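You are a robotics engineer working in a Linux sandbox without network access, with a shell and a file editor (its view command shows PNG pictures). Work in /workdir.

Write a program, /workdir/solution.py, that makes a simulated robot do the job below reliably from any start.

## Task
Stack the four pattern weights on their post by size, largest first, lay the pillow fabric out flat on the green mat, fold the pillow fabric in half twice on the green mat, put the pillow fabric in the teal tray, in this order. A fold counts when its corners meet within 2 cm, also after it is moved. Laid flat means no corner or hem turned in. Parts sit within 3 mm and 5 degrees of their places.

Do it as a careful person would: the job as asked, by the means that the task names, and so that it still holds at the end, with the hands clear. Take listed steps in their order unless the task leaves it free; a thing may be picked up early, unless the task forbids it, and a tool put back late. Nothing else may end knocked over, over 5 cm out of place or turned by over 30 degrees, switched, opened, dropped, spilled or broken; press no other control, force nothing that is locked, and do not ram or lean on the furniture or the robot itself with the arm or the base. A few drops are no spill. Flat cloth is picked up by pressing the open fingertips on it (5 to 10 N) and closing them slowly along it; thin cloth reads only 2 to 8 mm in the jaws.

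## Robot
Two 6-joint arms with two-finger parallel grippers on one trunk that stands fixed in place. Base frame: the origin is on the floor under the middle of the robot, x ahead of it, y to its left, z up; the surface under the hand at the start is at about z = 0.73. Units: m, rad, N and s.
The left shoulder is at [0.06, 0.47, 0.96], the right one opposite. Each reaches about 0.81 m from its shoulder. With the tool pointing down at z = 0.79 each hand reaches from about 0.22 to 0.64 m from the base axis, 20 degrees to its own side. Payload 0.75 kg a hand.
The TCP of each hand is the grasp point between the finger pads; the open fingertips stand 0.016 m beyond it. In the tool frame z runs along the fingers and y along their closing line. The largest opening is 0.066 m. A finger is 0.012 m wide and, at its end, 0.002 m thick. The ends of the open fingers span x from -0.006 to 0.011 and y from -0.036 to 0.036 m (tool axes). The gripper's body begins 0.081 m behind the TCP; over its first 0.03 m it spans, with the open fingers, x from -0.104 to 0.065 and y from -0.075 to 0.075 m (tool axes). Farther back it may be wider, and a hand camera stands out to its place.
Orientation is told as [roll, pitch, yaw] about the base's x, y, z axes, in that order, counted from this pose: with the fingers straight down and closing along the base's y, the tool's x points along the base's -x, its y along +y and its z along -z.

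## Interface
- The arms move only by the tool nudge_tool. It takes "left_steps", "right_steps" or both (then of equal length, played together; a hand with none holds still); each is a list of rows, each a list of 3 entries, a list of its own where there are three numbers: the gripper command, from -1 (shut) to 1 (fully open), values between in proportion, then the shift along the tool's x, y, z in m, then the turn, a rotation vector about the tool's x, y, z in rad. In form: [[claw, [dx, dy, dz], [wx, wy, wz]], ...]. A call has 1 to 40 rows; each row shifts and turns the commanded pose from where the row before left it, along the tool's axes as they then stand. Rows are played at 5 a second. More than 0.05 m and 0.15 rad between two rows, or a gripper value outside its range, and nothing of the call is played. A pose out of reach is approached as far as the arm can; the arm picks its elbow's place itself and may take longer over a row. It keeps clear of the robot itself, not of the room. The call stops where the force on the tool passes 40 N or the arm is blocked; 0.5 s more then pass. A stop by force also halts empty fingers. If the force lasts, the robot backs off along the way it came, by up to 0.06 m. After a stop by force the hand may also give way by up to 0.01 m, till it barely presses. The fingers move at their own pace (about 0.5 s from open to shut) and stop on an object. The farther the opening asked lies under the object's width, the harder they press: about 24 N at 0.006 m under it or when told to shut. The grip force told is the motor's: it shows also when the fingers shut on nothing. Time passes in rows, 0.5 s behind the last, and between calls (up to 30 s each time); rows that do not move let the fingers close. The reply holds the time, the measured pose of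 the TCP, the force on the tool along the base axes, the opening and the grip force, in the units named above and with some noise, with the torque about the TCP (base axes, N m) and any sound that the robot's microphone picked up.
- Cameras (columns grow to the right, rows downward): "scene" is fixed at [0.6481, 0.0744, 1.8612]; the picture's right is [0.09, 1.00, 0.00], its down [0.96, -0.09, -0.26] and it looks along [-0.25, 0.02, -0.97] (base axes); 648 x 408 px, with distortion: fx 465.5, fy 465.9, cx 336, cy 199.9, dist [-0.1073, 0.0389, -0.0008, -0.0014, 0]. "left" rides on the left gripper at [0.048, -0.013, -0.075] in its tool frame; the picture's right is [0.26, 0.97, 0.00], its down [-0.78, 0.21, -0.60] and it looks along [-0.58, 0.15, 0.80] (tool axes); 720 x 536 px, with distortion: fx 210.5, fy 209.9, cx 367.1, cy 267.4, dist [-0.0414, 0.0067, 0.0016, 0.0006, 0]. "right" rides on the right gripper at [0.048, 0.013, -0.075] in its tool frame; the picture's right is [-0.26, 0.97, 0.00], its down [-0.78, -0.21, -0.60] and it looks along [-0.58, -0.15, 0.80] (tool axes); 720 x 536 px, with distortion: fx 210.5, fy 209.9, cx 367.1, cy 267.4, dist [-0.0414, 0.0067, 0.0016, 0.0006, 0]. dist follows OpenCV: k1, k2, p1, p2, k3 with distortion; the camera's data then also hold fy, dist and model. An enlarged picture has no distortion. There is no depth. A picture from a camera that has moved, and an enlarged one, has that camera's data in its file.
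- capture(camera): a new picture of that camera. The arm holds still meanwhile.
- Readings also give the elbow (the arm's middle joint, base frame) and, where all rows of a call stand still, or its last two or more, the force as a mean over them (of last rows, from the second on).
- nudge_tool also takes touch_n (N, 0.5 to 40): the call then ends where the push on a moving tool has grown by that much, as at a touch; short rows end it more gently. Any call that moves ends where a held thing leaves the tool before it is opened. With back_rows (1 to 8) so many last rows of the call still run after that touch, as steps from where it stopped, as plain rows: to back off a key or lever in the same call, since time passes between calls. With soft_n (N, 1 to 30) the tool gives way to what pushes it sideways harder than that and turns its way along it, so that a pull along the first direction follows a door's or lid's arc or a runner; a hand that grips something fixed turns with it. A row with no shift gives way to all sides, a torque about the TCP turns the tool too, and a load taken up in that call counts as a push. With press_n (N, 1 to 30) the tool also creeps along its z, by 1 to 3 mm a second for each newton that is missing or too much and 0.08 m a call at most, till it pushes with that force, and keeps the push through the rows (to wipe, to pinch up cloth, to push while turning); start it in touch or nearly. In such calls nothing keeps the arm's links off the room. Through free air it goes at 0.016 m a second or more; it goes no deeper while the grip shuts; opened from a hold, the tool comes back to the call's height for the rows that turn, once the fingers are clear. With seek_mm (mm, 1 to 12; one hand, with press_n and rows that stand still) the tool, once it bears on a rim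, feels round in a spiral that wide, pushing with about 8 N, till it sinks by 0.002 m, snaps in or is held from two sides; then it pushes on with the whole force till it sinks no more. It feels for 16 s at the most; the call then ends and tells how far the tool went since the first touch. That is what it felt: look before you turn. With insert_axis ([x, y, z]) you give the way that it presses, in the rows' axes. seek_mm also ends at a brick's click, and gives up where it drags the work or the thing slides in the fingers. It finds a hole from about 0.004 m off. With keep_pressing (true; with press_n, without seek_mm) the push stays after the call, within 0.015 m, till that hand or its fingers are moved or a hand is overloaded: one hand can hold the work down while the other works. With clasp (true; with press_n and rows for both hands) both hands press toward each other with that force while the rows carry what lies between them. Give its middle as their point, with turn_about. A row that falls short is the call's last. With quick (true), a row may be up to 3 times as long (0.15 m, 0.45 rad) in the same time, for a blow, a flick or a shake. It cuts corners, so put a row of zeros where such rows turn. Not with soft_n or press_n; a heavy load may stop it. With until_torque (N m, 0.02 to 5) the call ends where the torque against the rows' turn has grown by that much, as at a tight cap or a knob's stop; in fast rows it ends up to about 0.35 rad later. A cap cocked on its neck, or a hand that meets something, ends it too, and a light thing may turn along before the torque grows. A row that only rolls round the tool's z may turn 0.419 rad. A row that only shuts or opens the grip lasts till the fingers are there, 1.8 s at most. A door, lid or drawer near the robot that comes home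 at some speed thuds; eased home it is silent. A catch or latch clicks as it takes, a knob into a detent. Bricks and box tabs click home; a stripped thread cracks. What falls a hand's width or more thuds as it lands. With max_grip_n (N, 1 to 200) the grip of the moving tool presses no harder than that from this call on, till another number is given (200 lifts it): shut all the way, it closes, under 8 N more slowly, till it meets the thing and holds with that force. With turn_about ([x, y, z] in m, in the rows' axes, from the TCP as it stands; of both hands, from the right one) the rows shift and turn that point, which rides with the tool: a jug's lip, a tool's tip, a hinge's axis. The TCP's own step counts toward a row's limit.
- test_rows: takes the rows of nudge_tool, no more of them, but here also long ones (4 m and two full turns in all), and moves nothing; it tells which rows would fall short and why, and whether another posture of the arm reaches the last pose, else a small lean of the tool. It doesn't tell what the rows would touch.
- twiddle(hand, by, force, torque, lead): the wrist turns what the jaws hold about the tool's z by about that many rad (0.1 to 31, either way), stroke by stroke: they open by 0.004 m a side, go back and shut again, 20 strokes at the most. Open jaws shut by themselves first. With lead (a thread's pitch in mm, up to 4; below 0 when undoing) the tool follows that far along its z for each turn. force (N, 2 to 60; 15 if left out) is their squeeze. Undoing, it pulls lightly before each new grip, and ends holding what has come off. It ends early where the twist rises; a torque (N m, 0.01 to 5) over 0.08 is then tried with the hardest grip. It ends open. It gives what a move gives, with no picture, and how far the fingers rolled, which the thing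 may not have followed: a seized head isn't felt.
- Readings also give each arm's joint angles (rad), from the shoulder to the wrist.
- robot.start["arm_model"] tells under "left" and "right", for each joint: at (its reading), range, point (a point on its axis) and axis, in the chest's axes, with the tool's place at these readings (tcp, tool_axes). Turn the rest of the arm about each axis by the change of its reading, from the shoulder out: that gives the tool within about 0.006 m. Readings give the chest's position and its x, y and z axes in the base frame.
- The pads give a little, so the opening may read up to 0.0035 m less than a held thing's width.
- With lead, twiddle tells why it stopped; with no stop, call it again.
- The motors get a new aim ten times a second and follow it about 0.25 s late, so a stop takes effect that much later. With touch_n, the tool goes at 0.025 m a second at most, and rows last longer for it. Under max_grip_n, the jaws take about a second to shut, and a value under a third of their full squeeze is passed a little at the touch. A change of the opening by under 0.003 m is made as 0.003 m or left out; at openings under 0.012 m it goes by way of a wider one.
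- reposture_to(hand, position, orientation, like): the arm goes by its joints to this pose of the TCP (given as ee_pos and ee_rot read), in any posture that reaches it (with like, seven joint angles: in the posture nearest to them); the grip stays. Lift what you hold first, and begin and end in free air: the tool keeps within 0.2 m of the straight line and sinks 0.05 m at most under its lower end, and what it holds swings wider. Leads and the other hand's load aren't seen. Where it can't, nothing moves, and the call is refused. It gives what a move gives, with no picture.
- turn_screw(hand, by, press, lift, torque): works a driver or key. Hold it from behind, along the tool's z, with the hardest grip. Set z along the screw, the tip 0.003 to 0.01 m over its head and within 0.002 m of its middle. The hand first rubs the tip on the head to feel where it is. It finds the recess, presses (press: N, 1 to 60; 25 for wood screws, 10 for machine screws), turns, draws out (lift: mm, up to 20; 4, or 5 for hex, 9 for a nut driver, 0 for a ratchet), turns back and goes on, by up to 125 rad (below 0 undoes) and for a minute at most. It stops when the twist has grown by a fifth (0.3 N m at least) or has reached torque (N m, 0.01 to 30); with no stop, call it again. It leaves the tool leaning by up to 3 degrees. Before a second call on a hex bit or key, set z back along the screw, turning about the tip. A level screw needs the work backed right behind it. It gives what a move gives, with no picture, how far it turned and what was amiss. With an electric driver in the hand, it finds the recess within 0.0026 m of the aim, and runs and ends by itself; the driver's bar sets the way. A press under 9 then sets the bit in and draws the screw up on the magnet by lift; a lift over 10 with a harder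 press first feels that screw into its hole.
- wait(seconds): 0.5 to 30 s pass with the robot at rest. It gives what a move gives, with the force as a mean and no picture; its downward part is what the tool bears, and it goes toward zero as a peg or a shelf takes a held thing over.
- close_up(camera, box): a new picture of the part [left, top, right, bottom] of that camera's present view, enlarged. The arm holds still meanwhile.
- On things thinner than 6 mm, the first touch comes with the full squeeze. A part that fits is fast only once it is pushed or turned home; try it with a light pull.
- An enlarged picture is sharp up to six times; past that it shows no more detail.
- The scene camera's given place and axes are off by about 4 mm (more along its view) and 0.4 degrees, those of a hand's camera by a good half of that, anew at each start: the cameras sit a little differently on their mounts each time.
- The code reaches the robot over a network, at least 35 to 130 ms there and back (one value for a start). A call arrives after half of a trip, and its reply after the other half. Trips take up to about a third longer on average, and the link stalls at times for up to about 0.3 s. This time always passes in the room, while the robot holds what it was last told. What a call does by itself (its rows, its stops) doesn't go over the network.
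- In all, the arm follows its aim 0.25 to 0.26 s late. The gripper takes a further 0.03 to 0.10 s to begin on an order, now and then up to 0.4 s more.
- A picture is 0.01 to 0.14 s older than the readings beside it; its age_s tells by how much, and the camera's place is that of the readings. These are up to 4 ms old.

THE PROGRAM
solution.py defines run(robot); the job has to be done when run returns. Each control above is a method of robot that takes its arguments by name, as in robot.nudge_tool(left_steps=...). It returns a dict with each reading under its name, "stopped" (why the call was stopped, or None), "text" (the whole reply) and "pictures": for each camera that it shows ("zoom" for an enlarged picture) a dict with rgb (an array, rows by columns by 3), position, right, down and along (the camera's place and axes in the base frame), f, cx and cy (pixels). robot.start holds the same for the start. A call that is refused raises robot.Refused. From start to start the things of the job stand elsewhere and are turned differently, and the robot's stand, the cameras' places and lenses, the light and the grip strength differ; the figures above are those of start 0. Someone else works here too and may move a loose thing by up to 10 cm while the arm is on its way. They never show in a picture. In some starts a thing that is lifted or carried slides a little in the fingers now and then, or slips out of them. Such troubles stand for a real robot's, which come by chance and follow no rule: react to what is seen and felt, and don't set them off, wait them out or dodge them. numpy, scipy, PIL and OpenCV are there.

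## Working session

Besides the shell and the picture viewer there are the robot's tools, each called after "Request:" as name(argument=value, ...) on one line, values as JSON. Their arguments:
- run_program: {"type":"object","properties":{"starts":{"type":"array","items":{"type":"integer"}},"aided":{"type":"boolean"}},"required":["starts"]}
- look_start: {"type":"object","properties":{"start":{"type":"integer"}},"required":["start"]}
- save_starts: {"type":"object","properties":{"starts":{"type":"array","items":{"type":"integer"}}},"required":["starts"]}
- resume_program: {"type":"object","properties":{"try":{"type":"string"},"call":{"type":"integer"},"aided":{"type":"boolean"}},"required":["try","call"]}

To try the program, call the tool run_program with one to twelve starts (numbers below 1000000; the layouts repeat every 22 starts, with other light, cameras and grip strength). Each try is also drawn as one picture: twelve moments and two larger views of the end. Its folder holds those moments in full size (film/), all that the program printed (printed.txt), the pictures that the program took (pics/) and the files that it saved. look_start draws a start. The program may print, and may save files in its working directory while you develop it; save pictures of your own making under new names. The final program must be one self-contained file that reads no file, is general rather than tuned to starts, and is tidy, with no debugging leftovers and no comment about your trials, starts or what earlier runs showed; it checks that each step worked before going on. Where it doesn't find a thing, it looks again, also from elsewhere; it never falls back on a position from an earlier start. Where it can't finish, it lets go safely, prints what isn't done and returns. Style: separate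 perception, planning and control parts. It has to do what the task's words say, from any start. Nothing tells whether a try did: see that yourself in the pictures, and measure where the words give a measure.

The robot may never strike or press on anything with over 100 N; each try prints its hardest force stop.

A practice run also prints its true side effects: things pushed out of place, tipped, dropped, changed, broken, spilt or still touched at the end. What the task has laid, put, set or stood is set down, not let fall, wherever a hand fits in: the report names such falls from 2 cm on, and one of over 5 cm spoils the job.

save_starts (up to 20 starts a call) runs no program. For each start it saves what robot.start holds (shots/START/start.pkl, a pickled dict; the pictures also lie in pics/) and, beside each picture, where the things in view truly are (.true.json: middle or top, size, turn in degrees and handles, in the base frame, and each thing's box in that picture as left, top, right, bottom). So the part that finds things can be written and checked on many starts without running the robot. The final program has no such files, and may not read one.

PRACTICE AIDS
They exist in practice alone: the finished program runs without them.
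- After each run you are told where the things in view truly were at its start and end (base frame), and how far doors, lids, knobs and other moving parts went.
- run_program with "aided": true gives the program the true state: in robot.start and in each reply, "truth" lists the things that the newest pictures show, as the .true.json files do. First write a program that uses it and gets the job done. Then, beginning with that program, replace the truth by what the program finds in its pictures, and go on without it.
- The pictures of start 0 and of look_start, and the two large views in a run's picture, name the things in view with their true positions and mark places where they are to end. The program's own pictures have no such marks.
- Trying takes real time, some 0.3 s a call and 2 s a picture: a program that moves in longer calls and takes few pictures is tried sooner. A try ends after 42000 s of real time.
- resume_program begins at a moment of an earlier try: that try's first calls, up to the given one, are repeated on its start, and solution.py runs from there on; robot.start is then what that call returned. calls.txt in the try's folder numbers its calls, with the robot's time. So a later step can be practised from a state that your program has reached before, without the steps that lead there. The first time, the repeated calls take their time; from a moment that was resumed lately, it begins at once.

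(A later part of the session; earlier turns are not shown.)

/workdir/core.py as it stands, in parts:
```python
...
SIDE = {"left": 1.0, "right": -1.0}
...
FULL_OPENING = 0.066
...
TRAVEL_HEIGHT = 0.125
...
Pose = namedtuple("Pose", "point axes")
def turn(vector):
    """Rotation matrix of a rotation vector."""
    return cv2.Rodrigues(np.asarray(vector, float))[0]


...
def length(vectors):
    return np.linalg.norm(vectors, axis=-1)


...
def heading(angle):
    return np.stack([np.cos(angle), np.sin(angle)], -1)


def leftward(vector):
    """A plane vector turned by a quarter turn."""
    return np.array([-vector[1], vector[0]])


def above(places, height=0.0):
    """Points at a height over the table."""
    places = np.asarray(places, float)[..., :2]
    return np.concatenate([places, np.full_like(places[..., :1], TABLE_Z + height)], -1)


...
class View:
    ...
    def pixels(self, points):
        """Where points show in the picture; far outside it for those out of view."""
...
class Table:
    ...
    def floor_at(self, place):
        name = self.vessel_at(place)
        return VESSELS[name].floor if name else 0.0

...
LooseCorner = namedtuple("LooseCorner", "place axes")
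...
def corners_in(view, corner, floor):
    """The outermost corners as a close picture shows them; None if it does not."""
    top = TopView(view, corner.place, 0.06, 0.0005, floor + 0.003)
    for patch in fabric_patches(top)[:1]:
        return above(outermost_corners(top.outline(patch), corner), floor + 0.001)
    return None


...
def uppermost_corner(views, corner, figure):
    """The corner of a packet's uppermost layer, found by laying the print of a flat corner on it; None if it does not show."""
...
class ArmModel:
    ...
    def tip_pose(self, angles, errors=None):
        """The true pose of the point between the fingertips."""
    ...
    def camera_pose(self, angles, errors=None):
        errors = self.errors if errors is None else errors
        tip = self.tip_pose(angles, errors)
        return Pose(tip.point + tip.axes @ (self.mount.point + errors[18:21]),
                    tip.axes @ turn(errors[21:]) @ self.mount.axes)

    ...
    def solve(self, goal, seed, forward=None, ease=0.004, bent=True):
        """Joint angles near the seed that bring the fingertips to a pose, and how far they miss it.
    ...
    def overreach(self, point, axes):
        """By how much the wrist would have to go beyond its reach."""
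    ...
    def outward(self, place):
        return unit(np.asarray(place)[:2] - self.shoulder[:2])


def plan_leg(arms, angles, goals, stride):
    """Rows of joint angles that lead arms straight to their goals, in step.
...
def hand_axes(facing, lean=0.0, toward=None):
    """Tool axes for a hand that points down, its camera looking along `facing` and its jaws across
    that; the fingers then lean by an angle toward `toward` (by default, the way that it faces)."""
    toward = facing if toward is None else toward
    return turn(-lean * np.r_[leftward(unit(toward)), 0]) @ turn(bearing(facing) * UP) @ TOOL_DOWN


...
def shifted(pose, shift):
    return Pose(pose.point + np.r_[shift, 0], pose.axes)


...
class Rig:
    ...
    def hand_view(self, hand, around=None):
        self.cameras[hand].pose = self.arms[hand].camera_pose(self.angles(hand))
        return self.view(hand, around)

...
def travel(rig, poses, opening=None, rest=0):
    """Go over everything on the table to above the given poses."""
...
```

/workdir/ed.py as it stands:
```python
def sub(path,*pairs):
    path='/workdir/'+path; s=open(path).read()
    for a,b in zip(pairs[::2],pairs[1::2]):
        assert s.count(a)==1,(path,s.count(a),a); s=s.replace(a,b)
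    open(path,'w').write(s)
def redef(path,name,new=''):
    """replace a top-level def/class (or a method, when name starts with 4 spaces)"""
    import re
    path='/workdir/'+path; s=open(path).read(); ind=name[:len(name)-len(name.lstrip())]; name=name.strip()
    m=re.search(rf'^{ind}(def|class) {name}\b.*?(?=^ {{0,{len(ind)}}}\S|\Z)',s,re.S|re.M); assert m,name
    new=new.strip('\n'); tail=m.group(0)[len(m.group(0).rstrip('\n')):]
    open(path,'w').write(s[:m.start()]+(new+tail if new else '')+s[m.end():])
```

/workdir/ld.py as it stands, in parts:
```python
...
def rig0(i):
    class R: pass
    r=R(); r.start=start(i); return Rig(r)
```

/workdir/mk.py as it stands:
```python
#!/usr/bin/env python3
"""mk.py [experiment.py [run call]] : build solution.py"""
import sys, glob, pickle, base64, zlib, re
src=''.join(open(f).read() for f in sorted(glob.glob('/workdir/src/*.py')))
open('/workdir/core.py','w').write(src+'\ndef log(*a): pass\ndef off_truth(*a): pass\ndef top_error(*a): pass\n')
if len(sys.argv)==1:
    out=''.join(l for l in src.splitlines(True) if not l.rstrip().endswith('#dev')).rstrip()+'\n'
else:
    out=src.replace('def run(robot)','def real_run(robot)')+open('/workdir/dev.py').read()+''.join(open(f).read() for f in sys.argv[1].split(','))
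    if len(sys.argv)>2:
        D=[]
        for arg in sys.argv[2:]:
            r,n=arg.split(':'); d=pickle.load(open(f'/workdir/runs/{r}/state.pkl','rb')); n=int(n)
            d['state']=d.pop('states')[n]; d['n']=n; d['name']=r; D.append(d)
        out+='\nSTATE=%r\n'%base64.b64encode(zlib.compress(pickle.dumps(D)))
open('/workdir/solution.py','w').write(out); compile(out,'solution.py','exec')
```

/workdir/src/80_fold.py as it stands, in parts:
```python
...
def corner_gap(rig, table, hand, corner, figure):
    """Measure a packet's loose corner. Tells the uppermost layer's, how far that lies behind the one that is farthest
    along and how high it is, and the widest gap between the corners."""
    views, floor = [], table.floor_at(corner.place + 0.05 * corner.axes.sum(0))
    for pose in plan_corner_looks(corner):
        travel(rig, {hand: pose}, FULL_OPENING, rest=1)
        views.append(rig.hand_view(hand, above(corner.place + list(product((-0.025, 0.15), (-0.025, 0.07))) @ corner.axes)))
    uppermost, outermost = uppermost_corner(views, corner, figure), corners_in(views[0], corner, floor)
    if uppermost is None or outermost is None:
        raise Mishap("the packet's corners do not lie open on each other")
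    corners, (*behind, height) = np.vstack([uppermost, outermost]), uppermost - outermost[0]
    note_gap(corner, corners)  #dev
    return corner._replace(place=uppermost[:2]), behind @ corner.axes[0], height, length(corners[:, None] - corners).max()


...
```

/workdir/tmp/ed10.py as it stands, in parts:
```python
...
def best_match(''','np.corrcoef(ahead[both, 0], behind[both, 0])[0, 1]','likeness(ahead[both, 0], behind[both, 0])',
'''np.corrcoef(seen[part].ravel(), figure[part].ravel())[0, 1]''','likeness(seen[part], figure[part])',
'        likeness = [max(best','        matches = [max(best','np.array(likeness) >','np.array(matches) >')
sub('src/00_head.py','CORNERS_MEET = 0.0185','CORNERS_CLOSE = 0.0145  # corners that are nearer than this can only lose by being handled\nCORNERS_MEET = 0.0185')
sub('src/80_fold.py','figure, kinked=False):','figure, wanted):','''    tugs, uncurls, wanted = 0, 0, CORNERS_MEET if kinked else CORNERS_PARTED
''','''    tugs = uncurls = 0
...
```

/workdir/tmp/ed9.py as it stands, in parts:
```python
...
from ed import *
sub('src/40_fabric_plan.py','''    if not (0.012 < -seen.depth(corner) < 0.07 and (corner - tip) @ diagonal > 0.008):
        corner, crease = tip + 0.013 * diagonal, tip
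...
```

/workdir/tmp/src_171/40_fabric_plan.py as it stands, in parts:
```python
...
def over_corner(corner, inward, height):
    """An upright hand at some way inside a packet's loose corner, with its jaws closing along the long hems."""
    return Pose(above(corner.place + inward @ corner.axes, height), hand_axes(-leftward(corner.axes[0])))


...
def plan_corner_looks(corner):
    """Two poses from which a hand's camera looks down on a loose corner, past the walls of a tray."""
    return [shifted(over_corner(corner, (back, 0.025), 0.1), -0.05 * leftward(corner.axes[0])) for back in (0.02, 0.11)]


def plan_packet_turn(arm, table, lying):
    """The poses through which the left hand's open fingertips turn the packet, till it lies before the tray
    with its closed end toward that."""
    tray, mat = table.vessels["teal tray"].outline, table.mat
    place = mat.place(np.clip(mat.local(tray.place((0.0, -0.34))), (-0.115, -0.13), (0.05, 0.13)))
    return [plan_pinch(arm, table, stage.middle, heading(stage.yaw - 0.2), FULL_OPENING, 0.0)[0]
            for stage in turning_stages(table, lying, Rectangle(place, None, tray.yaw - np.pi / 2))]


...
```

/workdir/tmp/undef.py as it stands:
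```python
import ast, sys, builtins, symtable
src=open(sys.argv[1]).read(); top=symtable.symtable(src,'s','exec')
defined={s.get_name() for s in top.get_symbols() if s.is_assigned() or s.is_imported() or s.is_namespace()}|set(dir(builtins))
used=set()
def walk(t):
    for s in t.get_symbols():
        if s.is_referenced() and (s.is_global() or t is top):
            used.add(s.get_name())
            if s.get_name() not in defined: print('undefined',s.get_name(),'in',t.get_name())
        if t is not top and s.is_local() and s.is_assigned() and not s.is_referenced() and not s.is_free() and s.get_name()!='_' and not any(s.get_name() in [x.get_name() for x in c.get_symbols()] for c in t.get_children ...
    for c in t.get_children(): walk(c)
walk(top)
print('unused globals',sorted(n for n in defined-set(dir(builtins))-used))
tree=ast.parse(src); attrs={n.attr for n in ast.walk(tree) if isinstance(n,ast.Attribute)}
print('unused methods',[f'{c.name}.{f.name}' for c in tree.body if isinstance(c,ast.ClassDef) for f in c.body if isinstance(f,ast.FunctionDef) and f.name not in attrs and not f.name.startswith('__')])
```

```bash
cd /workdir; cat > tmp/ed11.py <<'E'
import sys; sys.path.insert(0,'/workdir')
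from ed import *
redef('src/40_fabric_plan.py','plan_corner_looks','''
def plan_corner_look(arm, corner, back):
    """The pose from which a hand's camera looks down on a loose corner from some way behind it:
    as steeply as the arm reaches, so that it sees past the walls of a tray."""
    foot, upright = shifted(over_corner(corner, (back, 0.025), 0.0), -0.05 * leftward(corner.axes[0]))
    for lean in np.arange(0.0, 0.6, 0.02):
        axes = turn(-lean * np.r_[leftward(arm.outward(foot)), 0]) @ upright
        pose = Pose(foot + TRAVEL_HEIGHT * axes[:, 2] / axes[2, 2], axes)
        if arm.overreach(*pose) < 0.015:
            break
    return pose
''')
sub('src/80_fold.py','''    views, floor = [], table.floor_at(corner.place + 0.05 * corner.axes.sum(0))
    for pose in plan_corner_looks(corner):
        travel(rig, {hand: pose}, FULL_OPENING, rest=1)
        views.append(rig.hand_view(hand, above(corner.place + list(product((-0.025, 0.15), (-0.025, 0.07))) @ corner.axes)))
    uppermost, outermost = uppermost_corner(views, corner, figure), corners_in(views[0], corner, floor)
    if uppermost is None or outermost is None:
        raise''','''    floor = table.floor_at(corner.place + 0.05 * corner.axes.sum(0))
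    for backs in ((0.02, 0.11), (0.0, 0.08)):
        views = []
        for back in backs:
            travel(rig, {hand: plan_corner_look(rig.arms[hand], corner, back)}, FULL_OPENING, rest=2)
            views.append(rig.hand_view(hand, above(corner.place + list(product((-0.025, 0.15), (-0.025, 0.07))) @ corner.axes)))
        uppermost, outermost = uppermost_corner(views, corner, figure), corners_in(views[0], corner, floor)
        if uppermost is not None and outermost is not None:
            break
    else:
        raise''')
E
python3 tmp/ed11.py; ./mk.py; cat > tmp/t10.py <<'E'
import sys; sys.path.insert(0,'/workdir')
from ld import *
rig=rig0(3); arm=rig.arms['right']; cam=rig.cameras['right']
facing=heading(1.2); parkp=Pose(above(arm.shoulder[:2]+0.27*facing,0.27),hand_axes(facing)); q0=arm.solve(parkp,rig.aim['right'])[0]
for side,x,y in (('left',0.448,-0.022),('left',0.47,-0.08),('left',0.5,-0.03),('left',0.6,0.0),('right',0.29,-0.05),('right',0.34,-0.02),('right',0.44,0.0)):
    c=LooseCorner(np.array([x,y]),np.array([[0,1.],[-SIDE[side],0]]))
    for new in (0,1):
      q=q0
      for back in (0.02,0.11):
        p=plan_corner_look(arm,c,back) if new else shifted(over_corner(c,(back,0.025),0.125),-0.05*leftward(c.axes[0]))
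        rows=plan_leg([arm],np.array([q]),[p],0.046); q=rows[-1,0]; t=arm.tip_pose(q); cam.pose=arm.camera_pose(q)
        px=cam.pixels(above(c.place + list(product((-0.025, 0.15), (-0.025, 0.07))) @ c.axes))
        print(side,x,y,new,'miss',(1000*(t.point-p.point)).round(),'lean',length(t.axes[:2,2]).round(2),'q',q[1:3].round(2),'cam',(1000*(cam.pose.point-above(c.place))).round(),px.min(0).round(),px.max(0).round())
E
python3 tmp/t10.py
```

```text
left 0.448 -0.022 0 miss [-4. -5. -1.] lean 0.13 q [1.07 0.45] cam [-30.  18. 210.] [256. -44.] [512. 181.]
left 0.448 -0.022 0 miss [-11. -15.  -3.] lean 0.39 q [1.1  0.45] cam [-50.  80. 199.] [ 52. -16.] [376. 219.]
left 0.448 -0.022 1 miss [-0. -0. -0.] lean 0.12 q [1.01 0.57] cam [-35.  13. 212.] [273. -29.] [521. 185.]
left 0.448 -0.022 1 miss [-0. -0. -0.] lean 0.31 q [1.02 0.57] cam [-59.  66. 205.] [144.  18.] [404. 219.]
left 0.47 -0.08 0 miss [-1. -1. -0.] lean 0.03 q [1.07 0.45] cam [-22.  29. 214.] [272. -38.] [524. 183.]
left 0.47 -0.08 0 miss [ -8. -10.  -2.] lean 0.28 q [1.08 0.45] cam [-43.  94. 204.] [ 97. -10.] [387. 212.]
left 0.47 -0.08 1 miss [-0. -0. -0.] lean 0.04 q [1.02 0.55] cam [-25.  26. 214.] [275. -33.] [526. 184.]
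left 0.47 -0.08 1 miss [-0. -0. -0.] lean 0.22 q [1.05 0.5 ] cam [-49.  86. 209.] [153.  16.] [406. 215.]
left 0.5 -0.03 0 miss [-8. -8. -2.] lean 0.24 q [1.08 0.45] cam [-42.   9. 205.] [237. -60.] [504. 177.]
left 0.5 -0.03 0 miss [-16. -18.  -3.] lean 0.48 q [1.11 0.45] cam [-60.  73. 192.] [  7. -32.] [369. 221.]
left 0.5 -0.03 1 miss [-0. -0. -0.] lean 0.2 q [1.03 0.53] cam [-49.   2. 209.] [271. -28.] [519. 185.]
left 0.5 -0.03 1 miss [-0. -0. -0.] lean 0.39 q [1.01 0.61] cam [-74.  56. 200.] [141.  19.] [403. 222.]
left 0.6 0.0 0 miss [-24. -20.  -4.] lean 0.57 q [1.13 0.45] cam [-77. -19. 181.] [ 176. -117.] [482. 166.]
left 0.6 0.0 0 miss [-34. -36.   8.] lean 0.76 q [1.18 0.45] cam [-91.  35. 176.] [-348.  -56.] [331. 226.]
left 0.6 0.0 1 miss [-0. -0. -0.] lean 0.44 q [1.08 0.5 ] cam [-93. -33. 195.] [276. -18.] [507. 185.]
left 0.6 0.0 1 miss [-2. -2. -0.] lean 0.6 q [1.14 0.45] cam [-113.   25.  184.] [139.  20.] [393. 226.]
right 0.29 -0.05 0 miss [-0. -0. -0.] lean 0.0 q [0.74 1.08] cam [ 32.  32. 215.] [274. -47.] [528. 179.]
right 0.29 -0.05 0 miss [-2. -3. -1.] lean 0.08 q [1.07 0.45] cam [ 26. 112. 213.] [153.   2.] [400. 205.]
right 0.29 -0.05 1 miss [-0. -0. -0.] lean 0.0 q [0.74 1.08] cam [ 32.  32. 215.] [274. -47.] [528. 179.]
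right 0.29 -0.05 1 miss [-0. -0. -0.] lean 0.08 q [1.01 0.56] cam [ 23. 107. 214.] [164.   7.] [407. 206.]
right 0.34 -0.02 0 miss [-0. -0. -0.] lean 0.0 q [1.06 0.45] cam [ 32.  32. 215.] [274. -47.] [528. 179.]
right 0.34 -0.02 0 miss [ -0.  -1. -48.] lean 0.51 q [1.2  0.45] cam [ 47.  74. 167.] [-55.  54.] [367. 293.]
right 0.34 -0.02 1 miss [-0. -0. -0.] lean 0.02 q [0.99 0.59] cam [ 29.  28. 215.] [273. -46.] [527. 179.]
right 0.34 -0.02 1 miss [-0. -0. -0.] lean 0.22 q [1.05 0.5 ] cam [  6.  82. 210.] [146.   7.] [405. 212.]
right 0.44 0.0 0 miss [-10. -10.  -2.] lean 0.3 q [1.08 0.45] cam [  4.   3. 202.] [222. -77.] [497. 172.]
right 0.44 0.0 0 miss [-18. -22.  -4.] lean 0.53 q [1.12 0.45] cam [-14.  65. 188.] [-54. -49.] [363. 221.]
right 0.44 0.0 1 miss [-0. -0. -0.] lean 0.24 q [1.04 0.52] cam [ -3.  -6. 207.] [267. -38.] [517. 181.]
right 0.44 0.0 1 miss [-0. -0. -0.] lean 0.43 q [1.04 0.57] cam [-27.  47. 199.] [133.  10.] [401. 219.]
```

```bash
cd /workdir; sed -i 's/(-0.115, -0.13), (0.05, 0.13)/(-0.105, -0.13), (0.05, 0.13)/' src/40_fabric_plan.py; awk '{n=substr($1,2)+0; if(n>=640 && n<=660) print}' runs/171_start272/log.txt | cut -c1-210; sed -n 645,657p runs/171_start272/calls.txt; grep " post " runs/171_start272/log.txt | awk '{print $1,$5,$6,$7}' | awk 'NR%4==1' | tr '\n' ';'; grep -c "force on the tool passed" runs/1[5-7][0-9]_*/log.txt | grep -v ":0"
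```

```text
[642 996s 2987r]    fabric [[0.358, 0.082, 1.012], [0.318, -0.159, 1.062], [0.312, -0.177, 1.103], [0.32, 0.017, 1.041]] open 0.14 top 1.2 {}
[643 1000s 3006r]    fabric [[0.67, 0.087, 0.731], [0.633, -0.156, 0.751], [0.623, -0.175, 0.792], [0.636, 0.027, 0.732]] open 0.15 top 0.887 {}
[645 1000s 3009r]    fabric [[0.67, 0.087, 0.731], [0.633, -0.156, 0.751], [0.623, -0.175, 0.792], [0.636, 0.027, 0.732]] open 0.15 top 0.887 {}
[645 1000s 3009r]    seen 0.0166 Rectangle(middle=array([ 0.6081, -0.0032]), size=array([0.113 , 0.2827]), yaw=np.float64(-0.13621496396120936))
[645 1000s 3009r] NOTE 288 l0:101 r2:26 r c0:85
[651 1012s 3042r] closer [0. 0. 0.] 0.09
[653 1014s 3049r]    left [0.5819 0.1078 0.7327] err [-0.2  1.1  5.9] [0.  0.4 1. ] F [-5.5, 3.0, 18.5] o 0.0495 q [ 0.64  1.19  0.66 -0.14  1.01  0.37]
[654 1015s 3052r]    >> nudge_tool ['stopped in row 1 (left hand): the force on the tool passed its limit at 40 N (the readings are from after the stop); the commanded pose is now the measured one']
[654 1015s 3052r] STOP stopped in row 1 (left hand): the force on the tool passed its limit at 40 N (the readings are from after the stop); the commanded pose is now the measured one
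[655 1017s 3056r] PINCHED left 0.0013
[659 1023s 3074r]    fabric [[0.599, -0.057, 0.731], [0.498, -0.109, 0.908], [0.465, -0.118, 0.929], [0.513, -0.16, 0.748]] open 0.14 top 1.022 {}
645 1000.8 s close_up
646 1001.9 s nudge_tool
647 1002.9 s nudge_tool
648 1004.2 s nudge_tool
649 1007.9 s nudge_tool
650 1011.5 s nudge_tool
651 1011.6 s capture
652 1013.3 s nudge_tool
653 1014.5 s nudge_tool
654 1015.4 s nudge_tool
655 1016.9 s nudge_tool
656 1017.0 s capture
657 1018.0 s reposture_to
[37 [ 0.5936 -0.4105];[141 [ 0.5936 -0.4106];[259 [ 0.5936 -0.4105];[321 [ 0.5936 -0.4105];[398 [ 0.5935 -0.4106];[450 [ 0.5935 -0.4106];[529 [ 0.5936 -0.4106];[822 [ 0.5936 -0.4106];[872 [ 0.5935 -0.4106];runs/150_start54/log.txt:2
runs/151_start58/log.txt:2
runs/151_start60/log.txt:10
runs/151_start61/log.txt:2
runs/151_start62/log.txt:2
runs/151_start63/log.txt:2
runs/152_start71/log.txt:2
runs/154_start98/log.txt:12
runs/155_start186/log.txt:2
runs/156_start204/log.txt:2
runs/156_start205/log.txt:8
runs/164_start220/log.txt:2
runs/164_start221/log.txt:2
runs/164_start225/log.txt:2
runs/164_start229/log.txt:2
runs/169_start242/log.txt:6
runs/169_start246/log.txt:2
runs/171_start272/log.txt:2
```

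```bash
cd /workdir; for r in 171 170 164; do for d in runs/${r}_start*; do echo $d $(stat -c %y $d/calls.txt | cut -c12-19) $(stat -c %y $d/solution.py | cut -c12-19) $(tail -1 $d/calls.txt) $(grep -cE "capture|close_up" $d/calls.txt); done; done; ./mk.py; python3 tmp/undef.py solution.py; wc solution.py; nproc
```

```text
runs/171_start264 00:00:00 11:41:28 994 1505.1 s close_up 336
runs/171_start265 00:00:00 11:41:48 776 1244.5 s nudge_tool 261
runs/171_start266 00:00:00 11:41:29 806 1250.8 s close_up 271
runs/171_start267 00:00:00 11:41:29 872 1336.6 s close_up 299
runs/171_start268 00:00:00 11:41:50 882 1358.1 s close_up 299
runs/171_start269 00:00:00 11:41:49 354 518.9 s close_up 124
runs/171_start270 00:00:00 11:41:29 341 514.1 s close_up 119
runs/171_start271 00:00:00 11:41:46 418 644.0 s close_up 141
runs/171_start272 00:00:00 11:41:29 886 1368.3 s nudge_tool 305
runs/171_start273 00:00:00 11:41:50 248 354.0 s nudge_tool 92
runs/171_start274 00:00:00 11:41:30 842 1242.3 s nudge_tool 283
runs/171_start275 00:00:00 11:41:48 877 1267.3 s nudge_tool 296
runs/170_start252 00:00:00 08:54:26 1190 1792.6 s close_up 389
runs/170_start253 00:00:00 08:54:26 1192 1722.2 s nudge_tool 347
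runs/170_start254 00:00:00 08:54:25 213 229.6 s capture 95
runs/170_start255 00:00:00 08:54:07 1253 1753.1 s close_up 369
runs/170_start256 00:00:00 08:54:10 584 823.6 s close_up 182
runs/170_start257 00:00:00 08:54:25 524 740.3 s close_up 164
runs/170_start258 00:00:00 08:54:09 1293 1630.8 s capture 532
runs/170_start259 00:00:00 08:54:07 1213 1730.6 s close_up 368
runs/170_start260 00:00:00 08:54:25 1248 1784.0 s close_up 409
runs/170_start261 00:00:00 08:54:27 661 969.2 s close_up 211
runs/170_start262 00:00:00 08:54:09 1180 1804.7 s close_up 372
runs/170_start263 00:00:00 08:54:09 1234 1808.2 s close_up 391
runs/164_start220 00:00:00 04:17:11 662 1058.4 s close_up 216
runs/164_start221 00:00:00 04:17:11 703 1028.9 s nudge_tool 255
runs/164_start222 00:00:00 04:17:10 715 1086.9 s close_up 249
runs/164_start223 00:00:00 04:17:11 1016 1524.2 s close_up 335
runs/164_start224 00:00:00 04:17:28 693 1033.8 s nudge_tool 225
runs/164_start225 00:00:00 04:17:26 764 1201.8 s close_up 270
runs/164_start226 00:00:00 04:17:29 565 846.9 s close_up 191
runs/164_start227 00:00:00 04:17:11 769 1247.6 s close_up 263
runs/164_start228 00:00:00 04:17:11 715 1062.0 s nudge_tool 250
runs/164_start229 00:00:00 04:17:27 835 1258.2 s close_up 293
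runs/164_start230 00:00:00 04:17:28 671 1018.7 s close_up 227
runs/164_start231 00:00:00 04:17:29 703 1048.0 s nudge_tool 231
unused local waves in phases
unused local run in find_rim
unused local across in hem_corners
unused local run in __init__
unused local local in hanging_tip
unused local lowest in overreach
unused local share in plan_leg
unused local ahead in plan_tray_entry
unused local floor in plan_heap_grip
unused local along in plan_heap_grip
unused local pull in plan_stretch
unused local pose in plan_flattening
unused local point in plan_end_carry
unused local chest in __init__
unused local again in press_down
unused local view in seek_weight
unused local ahead in hold_out
unused local across in hold_out
unused local closed in try_pleats
unused local thinnest in try_pleats
unused local thickest in try_pleats
unused local step in take_pleats
unused globals ['run']
unused methods []
  2521  15338 127040 solution.py
2
```

```bash
cd /workdir; ls runs/171_start264/pics | wc -l; grep -v "#dev" src/20_fabric_view.py | sed -n '66,232p;300,340p'
```

```text
678
Tip = namedtuple("Tip", "place inward angle")


def hem_corners(right, left, way):
    """The corners at the ends of a far (1) or a near (-1) hem, by the hand on their side."""
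    across = unit(left - right)
    return {hand: Tip(place, unit(way * leftward(across) - SIDE[hand] * across), np.pi / 2)
            for hand, place in (("right", right), ("left", left))}


class Silhouette:
    """The fabric's outline on the table."""

    SPACING = 0.002
    HEMS = {-1: (0, 3), 1: (1, 2)}  # the near and the far one, as lines from a right corner to a left one
    DIAGONALS = ((0, 2), (1, 3))
    OPEN_CORNER = 0.026  # the most bluntness that an open corner shows

    def __init__(self, top, patch):
        self.top = top
        self.area = top.area(patch)
        self.middle = top.places[patch].mean(0)
        rim = ndimage.gaussian_filter1d(top.outline(patch), 1.5, axis=0, mode="wrap")
        run = np.r_[0, np.cumsum(length(np.diff(rim, axis=0)))]
        self.rim = np.stack([np.interp(np.arange(0, run[-1], self.SPACING), run, part) for part in rim.T], -1)
        self.box = Rectangle.around(self.rim)

    def depth(self, place):
        """How far a place lies inside the outline; negative outside."""
        return cv2.pointPolygonTest(np.float32(self.rim), (float(place[0]), float(place[1])), True)

    def stretch(self, place, distance):
        """The rim from a place on for some way: anticlockwise, or back if the distance is negative."""
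        steps = np.arange(int(abs(distance) / self.SPACING) + 1) * int(np.sign(distance))
        return self.rim[(np.argmin(length(self.rim - place)) + steps) % len(self.rim)]

    def tip_at(self, place):
        ahead, behind = (unit(self.stretch(place, way)[-1] - place) for way in (0.045, -0.045))
        angle = (bearing(behind) - bearing(ahead)) % (2 * np.pi)
        return Tip(place, heading(bearing(ahead) + angle / 2), angle)

    def tip_toward(self, direction):
        return self.tip_at(self.rim[np.argmax(self.rim @ direction)])

    def tips(self):
        """The outline's pointed places, anticlockwise."""
        angles = np.array([self.tip_at(place).angle for place in self.rim])
        sharpest = angles == ndimage.minimum_filter1d(angles, 31, mode="wrap")
        return [self.tip_at(place) for place in self.rim[sharpest & (angles < 2.3)]]

    def corners(self):
        """The four outermost tips: near right, far right, far left, near left."""
        return [self.tip_toward(outward) for outward in self.box.diagonals]

    def nearest(self, place):
        return self.rim[np.argmin(length(self.rim - place[:2]))]

    def rim_toward(self, direction):
        """Where a line from the middle leaves the outline."""
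        return self.rim[np.argmax(unit(self.rim - self.middle) @ direction)]

    def hem(self, way):
        """The corners of the far (1) or the near (-1) hem, by the hand on their side."""
        return hem_corners(*(self.corners()[index].place for index in self.HEMS[way]), way)

    def bluntness(self, place, outward):
        """How broad a corner's very end is: a corner that is turned in or under ends in a straight edge."""
        end = self.rim[length(self.rim - place) < 0.05] - place
        ways = heading(bearing(outward) + np.linspace(-0.2, 0.2, 5))
        return max(np.ptp(end[end @ way > (end @ way).max() - 0.003] @ leftward(way)) for way in ways)

    def hems_meeting(self, index, skipped=0.024):
        """Where the hems that run into a corner would meet, but for their last stretch, and the ways from there
        along the long and the short one."""
        hems = [self.stretch(self.corners()[index].place, way * (skipped + 0.046) * (-1) ** index)[round(skipped / self.SPACING):]
                for way in (-1, 1)]
        axes = np.array([unit(hem[-1] - hem[0]) for hem in hems])
        normals = leftward(axes.T).T
        return np.linalg.lstsq(normals, np.sum(normals * np.mean(hems, axis=1), axis=1), rcond=None)[0], axes

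    def corner_print(self, index):
        """The print in a corner by the millimetre; rows run along the long hem."""
        meeting, axes = self.hems_meeting(index)
        return print_of(self.top.sample(meeting + millimetres(np.mgrid[:125, :54]) @ axes))

    def corner_figure(self):
        """The print that all four corners show."""
        return np.median([self.corner_print(index) for index in range(4)], axis=0)

    def open_corners(self):
        """Which corners lie open. The print is mirrored, so an open corner shows the same figure as another."""
        prints = [self.corner_print(index)[4:50, 4:50] for index in range(4)]
        matches = [max(best_match(other, own[3:-3, 3:-3])[0] for other in prints if other is not own) for own in prints]
        bluntness = [self.bluntness(corner.place, outward) for corner, outward in zip(self.corners(), self.box.diagonals)]
        return (np.array(matches) > 0.55) & (np.array(bluntness) < self.OPEN_CORNER)

    def shortfall(self, line):
        """By how much two corners lie nearer to each other than on the flat fabric."""
        flat, corners = Rectangle(self.middle, FABRIC_SIZE, 0.0).corners, self.corners()
        return length(flat[line[0]] - flat[line[1]]) - length(corners[line[0]].place - corners[line[1]].place)

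    def worst_shortfall(self):
        return max(self.shortfall((index - 1, index)) for index in range(4))

    def disorder(self, way):
        """Zero for a far (1) or near (-1) hem that lies at full length with open corners, and more the worse it lies."""
        line = self.HEMS[way]
        return 0.03 * np.sum(~self.open_corners()[list(line)]) + max(self.shortfall(line) - 0.02, 0)

    def deepest_dent(self):
        """How far the rim falls back behind the straight lines from corner to corner."""
        places = np.array([corner.place for corner in self.corners()])
        return max(-self.depth(place) for place in np.linspace(places, np.roll(places, 1, axis=0), 30).reshape(-1, 2))

    def is_spread(self):
        return self.area > 0.09 and min(map(self.shortfall, self.HEMS.values())) < 0.075

    def is_roughly_flat(self):
        return self.area > 0.88 * FABRIC_SIZE.prod() and self.open_corners().sum() >= 2

    def is_folded(self):
        return not self.is_spread() and self.area > 0.82 * self.box.size.prod()

    def is_flat(self):
        """The near hem has to be the straightest, as the first fold will hide it."""
        return (self.area > 0.972 * FABRIC_SIZE.prod() and self.open_corners().all() and self.deepest_dent() < 0.017
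                and self.worst_shortfall() < 0.02 and self.shortfall(self.HEMS[-1]) < 0.014)


def tip_near(view, tip, spread=0.022):
    """A tip of the fabric as a closer picture shows it; as it was, if it is not to be seen."""
    top = TopView(view, tip.place, 0.13, 0.001, 0.002)
    for patch in fabric_patches(top)[:1]:
        rim = Silhouette(top, patch).rim
        near = rim[length(rim - tip.place) < spread]
        if len(near):
            return tip._replace(place=near[np.argmin(near @ tip.inward)])
    return tip


def corner_rise(view, scene, seen, index):
    """How high a corner stands: by how far its tip shifts against the print behind it, from the scene camera's
    picture to a slanting one."""
    corner = seen.corners()[index]
    inner = corner.place + 0.065 * corner.inward
    pattern = print_of(seen.top.sample(inner + millimetres(np.mgrid[-25:26, -25:26])))
    score, *cell = best_match(print_of(view.sample(above(inner + millimetres(np.mgrid[-45:46, -45:46]), 0.002))), pattern)
    expected = corner._replace(place=corner.place + 0.001 * (np.array(cell) - 20))
    slant = np.subtract(*((corner.place - point[:2]) / (point[2] - TABLE_Z) for point in (view.pose.point, scene.pose.point)))
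    return (tip_near(view, expected, 0.03).place - expected.place) @ slant / (slant @ slant) if score > 0.5 else 0.0


def lower_layers_end(strip, figure):
    """On which side and how far the lower layer stands out at the end of a strip that lies with its hems on the far
    side; None if the upper layer's corners are not at the strip's."""
    right, left = (best_match(strip.corner_print(index)[:74], figure[8:56, 10:44]) for index in strip.HEMS[1])
    if min(right[0], left[0]) < 0.8:
        return None
    return "right" if right[1] > left[1] else "left", 0.001 * abs(right[1] - left[1])


# Where the four corners of a packet lie, and the ways from there along its long and its short hems.
LooseCorner = namedtuple("LooseCorner", "place axes")


def loose_corner(packet, side):
    """The loose corner of a packet that lies with its closed end to the left, and was folded open on a given side."""


# The lowest point of hanging fabric, and the bearing along which the fabric lies flat just above it.
HangingTip = namedtuple("HangingTip", "point plane")


def hanging_tip(views, region, heights):
    """The lowest tip of fabric that hangs over a region, between two heights, as all the pictures
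    allow it; None if none hangs there."""
    step = 0.003
    local = np.array(list(product(*(np.arange(-half, half + step / 2, step) for half in region.size / 2))))
    points = np.array([above(region.place(local), height) for height in np.arange(*heights, step)])
    masks = [cv2.erode(cv2.dilate(255 * np.uint8(orange_coloured(view.rgb)), np.ones((13, 13))), np.ones((9, 9)))
             for view in views]
    filled = np.all([view.sample(points, mask) > 127 for view, mask in zip(views, masks)], axis=0)
    levels = np.nonzero(filled.any(1))[0]
    levels = max(np.split(levels, 1 + np.nonzero(np.diff(levels) * step > 0.025)[0]), key=len)
    if len(levels) * step < 0.015:
        return None
    lowest, body = points[levels[0]][filled[levels[0]]][0], points[filled]
    end = body[(length(body - lowest) < 0.05) & (body[:, 2] < lowest[2] + 0.023), :2]
    middle = body[length(body - lowest) < 0.025, :2].mean(0)
    sights = np.array([bearing(middle - view.pose.point[:2]) for view in views])
    widths = np.ptp(end @ leftward(heading(sights).T), axis=0)
    planes = np.linspace(0, np.pi, 36, endpoint=False)
    misfit = length(0.004 + 0.044 * np.abs(np.sin(planes[:, None] - sights)) - widths)
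    return HangingTip(np.r_[middle, lowest[2]], planes[np.argmin(misfit)])
```

```bash
cd /workdir; grep -nE "#" solution.py | grep -vE "^[0-9]+:# ====" | cut -c1-170 | sed -n 1,70p; grep -niE "\b(start [0-9]|trial|earlier run|debug|truth|todo)" solution.py; awk 'length>135' solution.py | wc -l; grep -n "print(" solution.py
```

```text
22:PATIENCE = 9000.0  # the time after which the fabric is not taken up again
29:MAT_WARMTH = -0.22  # the logarithm of its red over its blue, in white light
31:FINGERTIP = np.array([0.003, 0.0, 0.0155])  # from the TCP, in tool axes
33:STRIP_SIZE = FABRIC_SIZE * [0.5, 1]  # folded once
34:PACKET_SIZE = FABRIC_SIZE / 2  # folded twice
35:CORNERS_CLOSE = 0.0145  # corners that are nearer than this can only lose by being handled
36:CORNERS_MEET = 0.0185  # the 2 cm that a fold may be off, less what measuring it may miss
37:CORNERS_PARTED = 0.0235  # the same, and what measuring it may add
38:LOWEST_CORNER = np.array([0.008, 0.005])  # the first fold hides it so far inside the next one, along and across
42:WEIGHT_UNDER_TIPS = 0.0025  # how far a held weight stands out below the fingertips
48:FABRIC_GRIP = 0.002  # the opening that holds the fabric without creasing it for good
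49:AIR_GRIP = 0.0008  # the opening that holds a single corner
50:ONE_LAYER = 0.00275  # the widest opening at which that grip has a pleat of a single layer
52:PLEAT_WIDTH = 0.048  # how much of a hem a pinch gathers
53:HEM_SPAN = 0.35  # between two hands that hold a long hem taut by its gathered ends
499:    glaring = (rgb[..., 0] > 225) & (rgb[..., 1] < 0.8 * rgb[..., 0])  # the red is cut off, so the colour pales
576:    HEMS = {-1: (0, 3), 1: (1, 2)}  # the near and the far one, as lines from a right corner to a left one
578:    OPEN_CORNER = 0.026  # the most bluntness that an open corner shows
723:# Where the four corners of a packet lie, and the ways from there along its long and its short hems.
783:    if nearer < 0.7 or farther < 0.56:  # the layer is rucked or turned back, and the next one shows in its place
798:# The lowest point of hanging fabric, and the bearing along which the fabric lies flat just above it.
833:    STIFFNESS = np.array([400.0, 400.0, 400.0, 100.0, 100.0, 10.0])  # N m / rad
834:    # Expected size of each error: joint zeros, sag per lever, base shift and turn, camera shift and turn.
1064:# How far inside the rim the fingertips are set down, how wide they open, and the angle from a tip's
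1065:# middle line to the pleat that they raise.
1068:# Where a hand has a corner, along and across the corner's middle line, and how it is turned from that line.
1071:# How much fabric the jaws gather, how hard they press on it, how far they shut, and between which openings
1072:# they then hold a clean pleat: a thinner one lacks a layer, and a thicker one is bunched.
1077:# At the strip's end: how far inside its open and its creased side the hands take it,
1078:# and how far they lean away from each other.
1081:KINK_SPAN = 0.028  # how much of a corner the fingertips take between them to bend its kink back
1082:# On the way into the tray a packet's upper half creeps back and outward; the second fold allows for this much of it.
1444:    # Friction leaves each joint about this far behind its command (rad), and weight this far beyond.
1465:    # ---- readings
1498:    # ---- cameras
1517:    # ---- motion
1762:            if rig.aim[hand][4] < 0 or abs(rig.aim[hand][3]) > 1.7:  # the wrist is bent back or turned over
1769:        for hand in hands:  # one that has come too near the trunk gets free only by going ahead
1792:    # Forward and sideways place, height, the hand's turn away from the arm's line, and its lean.
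1921:    # A weight that has slid down in the fingers is seated early.
2369:    # The loose corners would not be caught so well a second time.
2381:    # The rear fingers draw back to let the end spring open; it falls forward as the front ones leave.
5
642:    def corner_print(self, index):
649:        return np.median([self.corner_print(index) for index in range(4)], axis=0)
653:        prints = [self.corner_print(index)[4:50, 4:50] for index in range(4)]
717:    right, left = (best_match(strip.corner_print(index)[:74], figure[8:56, 10:44]) for index in strip.HEMS[1])
2506:            print(f"{rig.reading['t']:.0f} s: taking the fabric up again, as {mishap}.")
2516:        print(f"Stopped, as {trouble}. Not done: {'; '.join(to_do)}.")
2521:        print(f"The hands are not clear, as {trouble}.")
```

```bash
cd /workdir; python3 - <<'E'
import ast
def names(p):
    t=ast.parse(open(p).read()); out=set()
    for n in t.body:
        if isinstance(n,(ast.FunctionDef,ast.ClassDef)): out.add(n.name)
        elif isinstance(n,ast.Assign):
            for x in n.targets: out.add(ast.unparse(x))
    return out
d=names('dev.py'); print(d&names('solution.py'), [n for n in d if '.' in n])
E
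sed -n 1,60p dev.py | cut -c1-220; grep -h "#dev" src/*.py | grep -vE "^\s*(if [^:]*: )?log\(" | cut -c1-200
```

```text
{'run'} ['Rig.__init__']


# ---------------------------------------------------------------- development hooks
import pickle, time, base64, zlib, traceback
np.set_printoptions(precision=4, suppress=True, linewidth=220)
_LOG = open('log.txt', 'w'); _VIEWS = []; _T0 = time.time()
def log(*a): print(f'[{Spy.n} {Spy.t:.0f}s {time.time()-_T0:.0f}r]', *a, file=_LOG, flush=True)
class Spy:
    n = 0; t = 0.; truth = {}; rig = None; states = {}
    def __init__(s, robot): s._r = robot; s.start = robot.start; s.Refused = robot.Refused; Spy.truth = {t['name']: t for t in robot.start.get('truth', [])}
    def __getattr__(s, name):
        def call(**kw):
            Spy.n += 1
            r = getattr(s._r, name)(**kw); Spy.t = r.get('t', Spy.t)
            Spy.truth.update({t['name']: t for t in r.get('truth', [])})
            extra = [l for l in r['text'].split('\n') if not l.startswith(('t:', 'left_', 'right_', 'chest', 'left joints', 'right joints', 'taken', 'stops so far')) and 'of its own' not in l]
            if extra: log('   >>', name, extra)
            if Spy.rig is not None:
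                d = {k: v for k, v in Spy.rig.__dict__.items() if k in ('command', 'aim', 'lead', 'jaws', 'reading', 'adrift')}
                if 't' in r: d['reading'] = r
                d['reading'] = {k: v for k, v in d['reading'].items() if k not in ('pictures', 'truth', 'text', 'arm_model')}
                d['command'] = {h: tuple(p) for h, p in d['command'].items()}
                Spy.states[Spy.n] = pickle.dumps(d)
            return r
        return call
def _spy_view(name):
    plain = getattr(Rig, name)
    def f(self, *a, **k):
        v = plain(self, *a, **k)
        _VIEWS.append(dict(n=Spy.n, kind=name, hand=a[0] if a and isinstance(a[0], str) else None, pose=tuple(v.pose), focal=v.focal, centre=v.centre, distortion=v.distortion,
                           png=cv2.imencode('.jpg', v.rgb, [cv2.IMWRITE_JPEG_QUALITY, 96, cv2.IMWRITE_JPEG_SAMPLING_FACTOR, cv2.IMWRITE_JPEG_SAMPLING_FACTOR_444])[1], tips={h: tuple(self.tip(h)) for h in HANDS}, opening=
        return v
    setattr(Rig, name, f)
_spy_view('hand_view'); _spy_view('scene_view')
_plain_init = Rig.__init__
def _init(self, robot): _plain_init(self, robot); Spy.rig = self
Rig.__init__ = _init
def where(rig, *hands):
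    for h in hands or HANDS:
        t, g = rig.tip(h), rig.goal(h)
        log('  ', h, t.point, 'err', (1000 * (t.point - g.point)).round(1), np.degrees(turn_vector(t.axes @ g.axes.T)).round(1), 'F', rig.reading[h + '_wrist_force'], 'o', rig.opening(h), 'q', rig.angles(h).round(2))
def fab():
    f = Spy.truth.get('pillow fabric')
    if f: log('   fabric', f['own_corners'], 'open', f['lies_open'], 'top', f['top_z'], {k: v for k, v in f.items() if k not in ('name', 'corners', 'own_corners', 'lies_open', 'top_z', 'centre')}); return np.array(f['own
def off_truth(name, p):
    name = {0.058: 'large', 0.05: 'medium', 0.042: 'small', 0.034: 'tiny'}[name] + ' pattern weight' if not isinstance(name, str) else {'basket': 'remnant basket', 'weight tray': 'pattern weight tray'}.get(name, name)
    if name in Spy.truth and 'off' in KEEP: return 'off', (1000 * (p - KEEP['off'][:2] - Spy.truth[name]['centre'][:2])).round(1).tolist(), Spy.truth[name]['centre'][2]
KEEP = {}
def restore(robot):
    D = pickle.loads(zlib.decompress(base64.b64decode(STATE)))
    key = lambda r: np.r_[r['t'], r['left_ee_pos'], r['right_ee_pos']]
    d = min(D, key=lambda d: np.abs(key(pickle.loads(d['state'])['reading']) - key(robot.start)).sum()); Spy.which = D.index(d) if 0 else [x is d for x in D].index(True)
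    log('resumed', d['name'], d['n'], key(pickle.loads(d['state'])['reading']) - key(robot.start))
    real = robot.start; robot.start = d['start']
    for p in robot.start['pictures'].values(): p['rgb'] = np.zeros(p['rgb'], np.uint8)
    rig = Rig(robot); rig.__dict__.update(pickle.loads(d['state'])); rig.command = {h: Pose(*p) for h, p in rig.command.items()}
    for h in HANDS: rig.arms[h].errors = d['errors'][h]
    rig.gains = d.get('gains', rig.gains)
    rig.scene.pose = Pose(*d['scene']); Spy.n = d['n']; KEEP.update(d['keep'])
    return rig, Rectangle(*KEEP['mat'])
        where(rig, *aims)  #dev
        where(rig)  #dev
    [rig.hand_view(h) for h in ends if KEEP.get('peek')]  #dev
        where(rig, hand); rig.hand_view(hand)  #dev
    rig.hand_view(hand)  #dev
    where(rig)  #dev
        for h in HANDS: log('lag', h, 1000 * (rig.angles(h) - rig.aim[h]), 1000 * rig.lead[h], rig.aim[h])  #dev
    KEEP['mat'] = tuple(mat); KEEP['off'] = np.r_[mat.middle - Spy.truth['green mat']['top'][:2], 0] if Spy.truth else np.zeros(3)  #dev
    where(rig, 'right')  #dev
    where(rig, 'right'); log('grasp', pose.point)  #dev
    where(rig, 'right')  #dev
                fab(); log('   seen', round(top.area(patch), 4), Silhouette(top, patch).box)  #dev
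    fab()  #dev
        rig.hand_view(hand)  #dev
    fab()  #dev
        if Spy.t > KEEP.get('limit', 1e9): raise StepFailed('time')  #dev
    rig.hand_view('left'); rig.hand_view('right')  #dev
            if Spy.truth: rig.hand_view(hand); log('NOTE ironed', index, true_rise(seen.corners()[index]))  #dev
        gaps(); log('NOTE', ''.join('xo'[int(o)] for o in seen.open_corners()), round(1000 * seen.deepest_dent()), round(1000 * table.mat.depth(seen.rim).min()))  #dev
        if Spy.t > KEEP.get('limit', 1e9): raise StepFailed('time')  #dev
    for h in grips: log('PINCHED', h, rig.opening(h)); rig.hand_view(h)  #dev
    cg('FOLD'); log('NOTE size', ss(1000 * (np.sort(seen.box.size) - size)), round(seen.area / size.prod(), 3))  #dev
        if rig.goal("left").point[2] > 0.85: [rig.hand_view(h) for h in HANDS]; log('HANG'); fab()  #dev
    two(end[0])  #dev
    relate()  #dev
        shot(rig, side)  #dev
    note_gap(corner, corners)  #dev
            if Spy.t < KEEP.get('again', 0): continue  #dev
```

```bash
cd /workdir; grep -n "PATIENCE" src/*.py; ls -la solution.py; wc -l solution.py; ls runs | tail -5; cat mk.py
```

```text
src/00_head.py:22:PATIENCE = 9000.0  # the time after which the fabric is not taken up again
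src/75_fabric.py:307:        if rig.reading["t"] > PATIENCE:
src/80_fold.py:245:            if not spare or rig.reading["t"] > PATIENCE:
-rw-r--r-- 1 agent agent 127040 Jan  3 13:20 solution.py
2521 solution.py
171_start274
171_start275
172_start273
173_start273
174_start273
#!/usr/bin/env python3
"""mk.py [experiment.py [run call]] : build solution.py"""
import sys, glob, pickle, base64, zlib, re
src=''.join(open(f).read() for f in sorted(glob.glob('/workdir/src/*.py')))
open('/workdir/core.py','w').write(src+'\ndef log(*a): pass\ndef off_truth(*a): pass\ndef top_error(*a): pass\n')
if len(sys.argv)==1:
    out=''.join(l for l in src.splitlines(True) if not l.rstrip().endswith('#dev')).rstrip()+'\n'
else:
    out=src.replace('def run(robot)','def real_run(robot)')+open('/workdir/dev.py').read()+''.join(open(f).read() for f in sys.argv[1].split(','))
    if len(sys.argv)>2:
        D=[]
        for arg in sys.argv[2:]:
            r,n=arg.split(':'); d=pickle.load(open(f'/workdir/runs/{r}/state.pkl','rb')); n=int(n)
            d['state']=d.pop('states')[n]; d['n']=n; d['name']=r; D.append(d)
        out+='\nSTATE=%r\n'%base64.b64encode(zlib.compress(pickle.dumps(D)))
open('/workdir/solution.py','w').write(out); compile(out,'solution.py','exec')
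```

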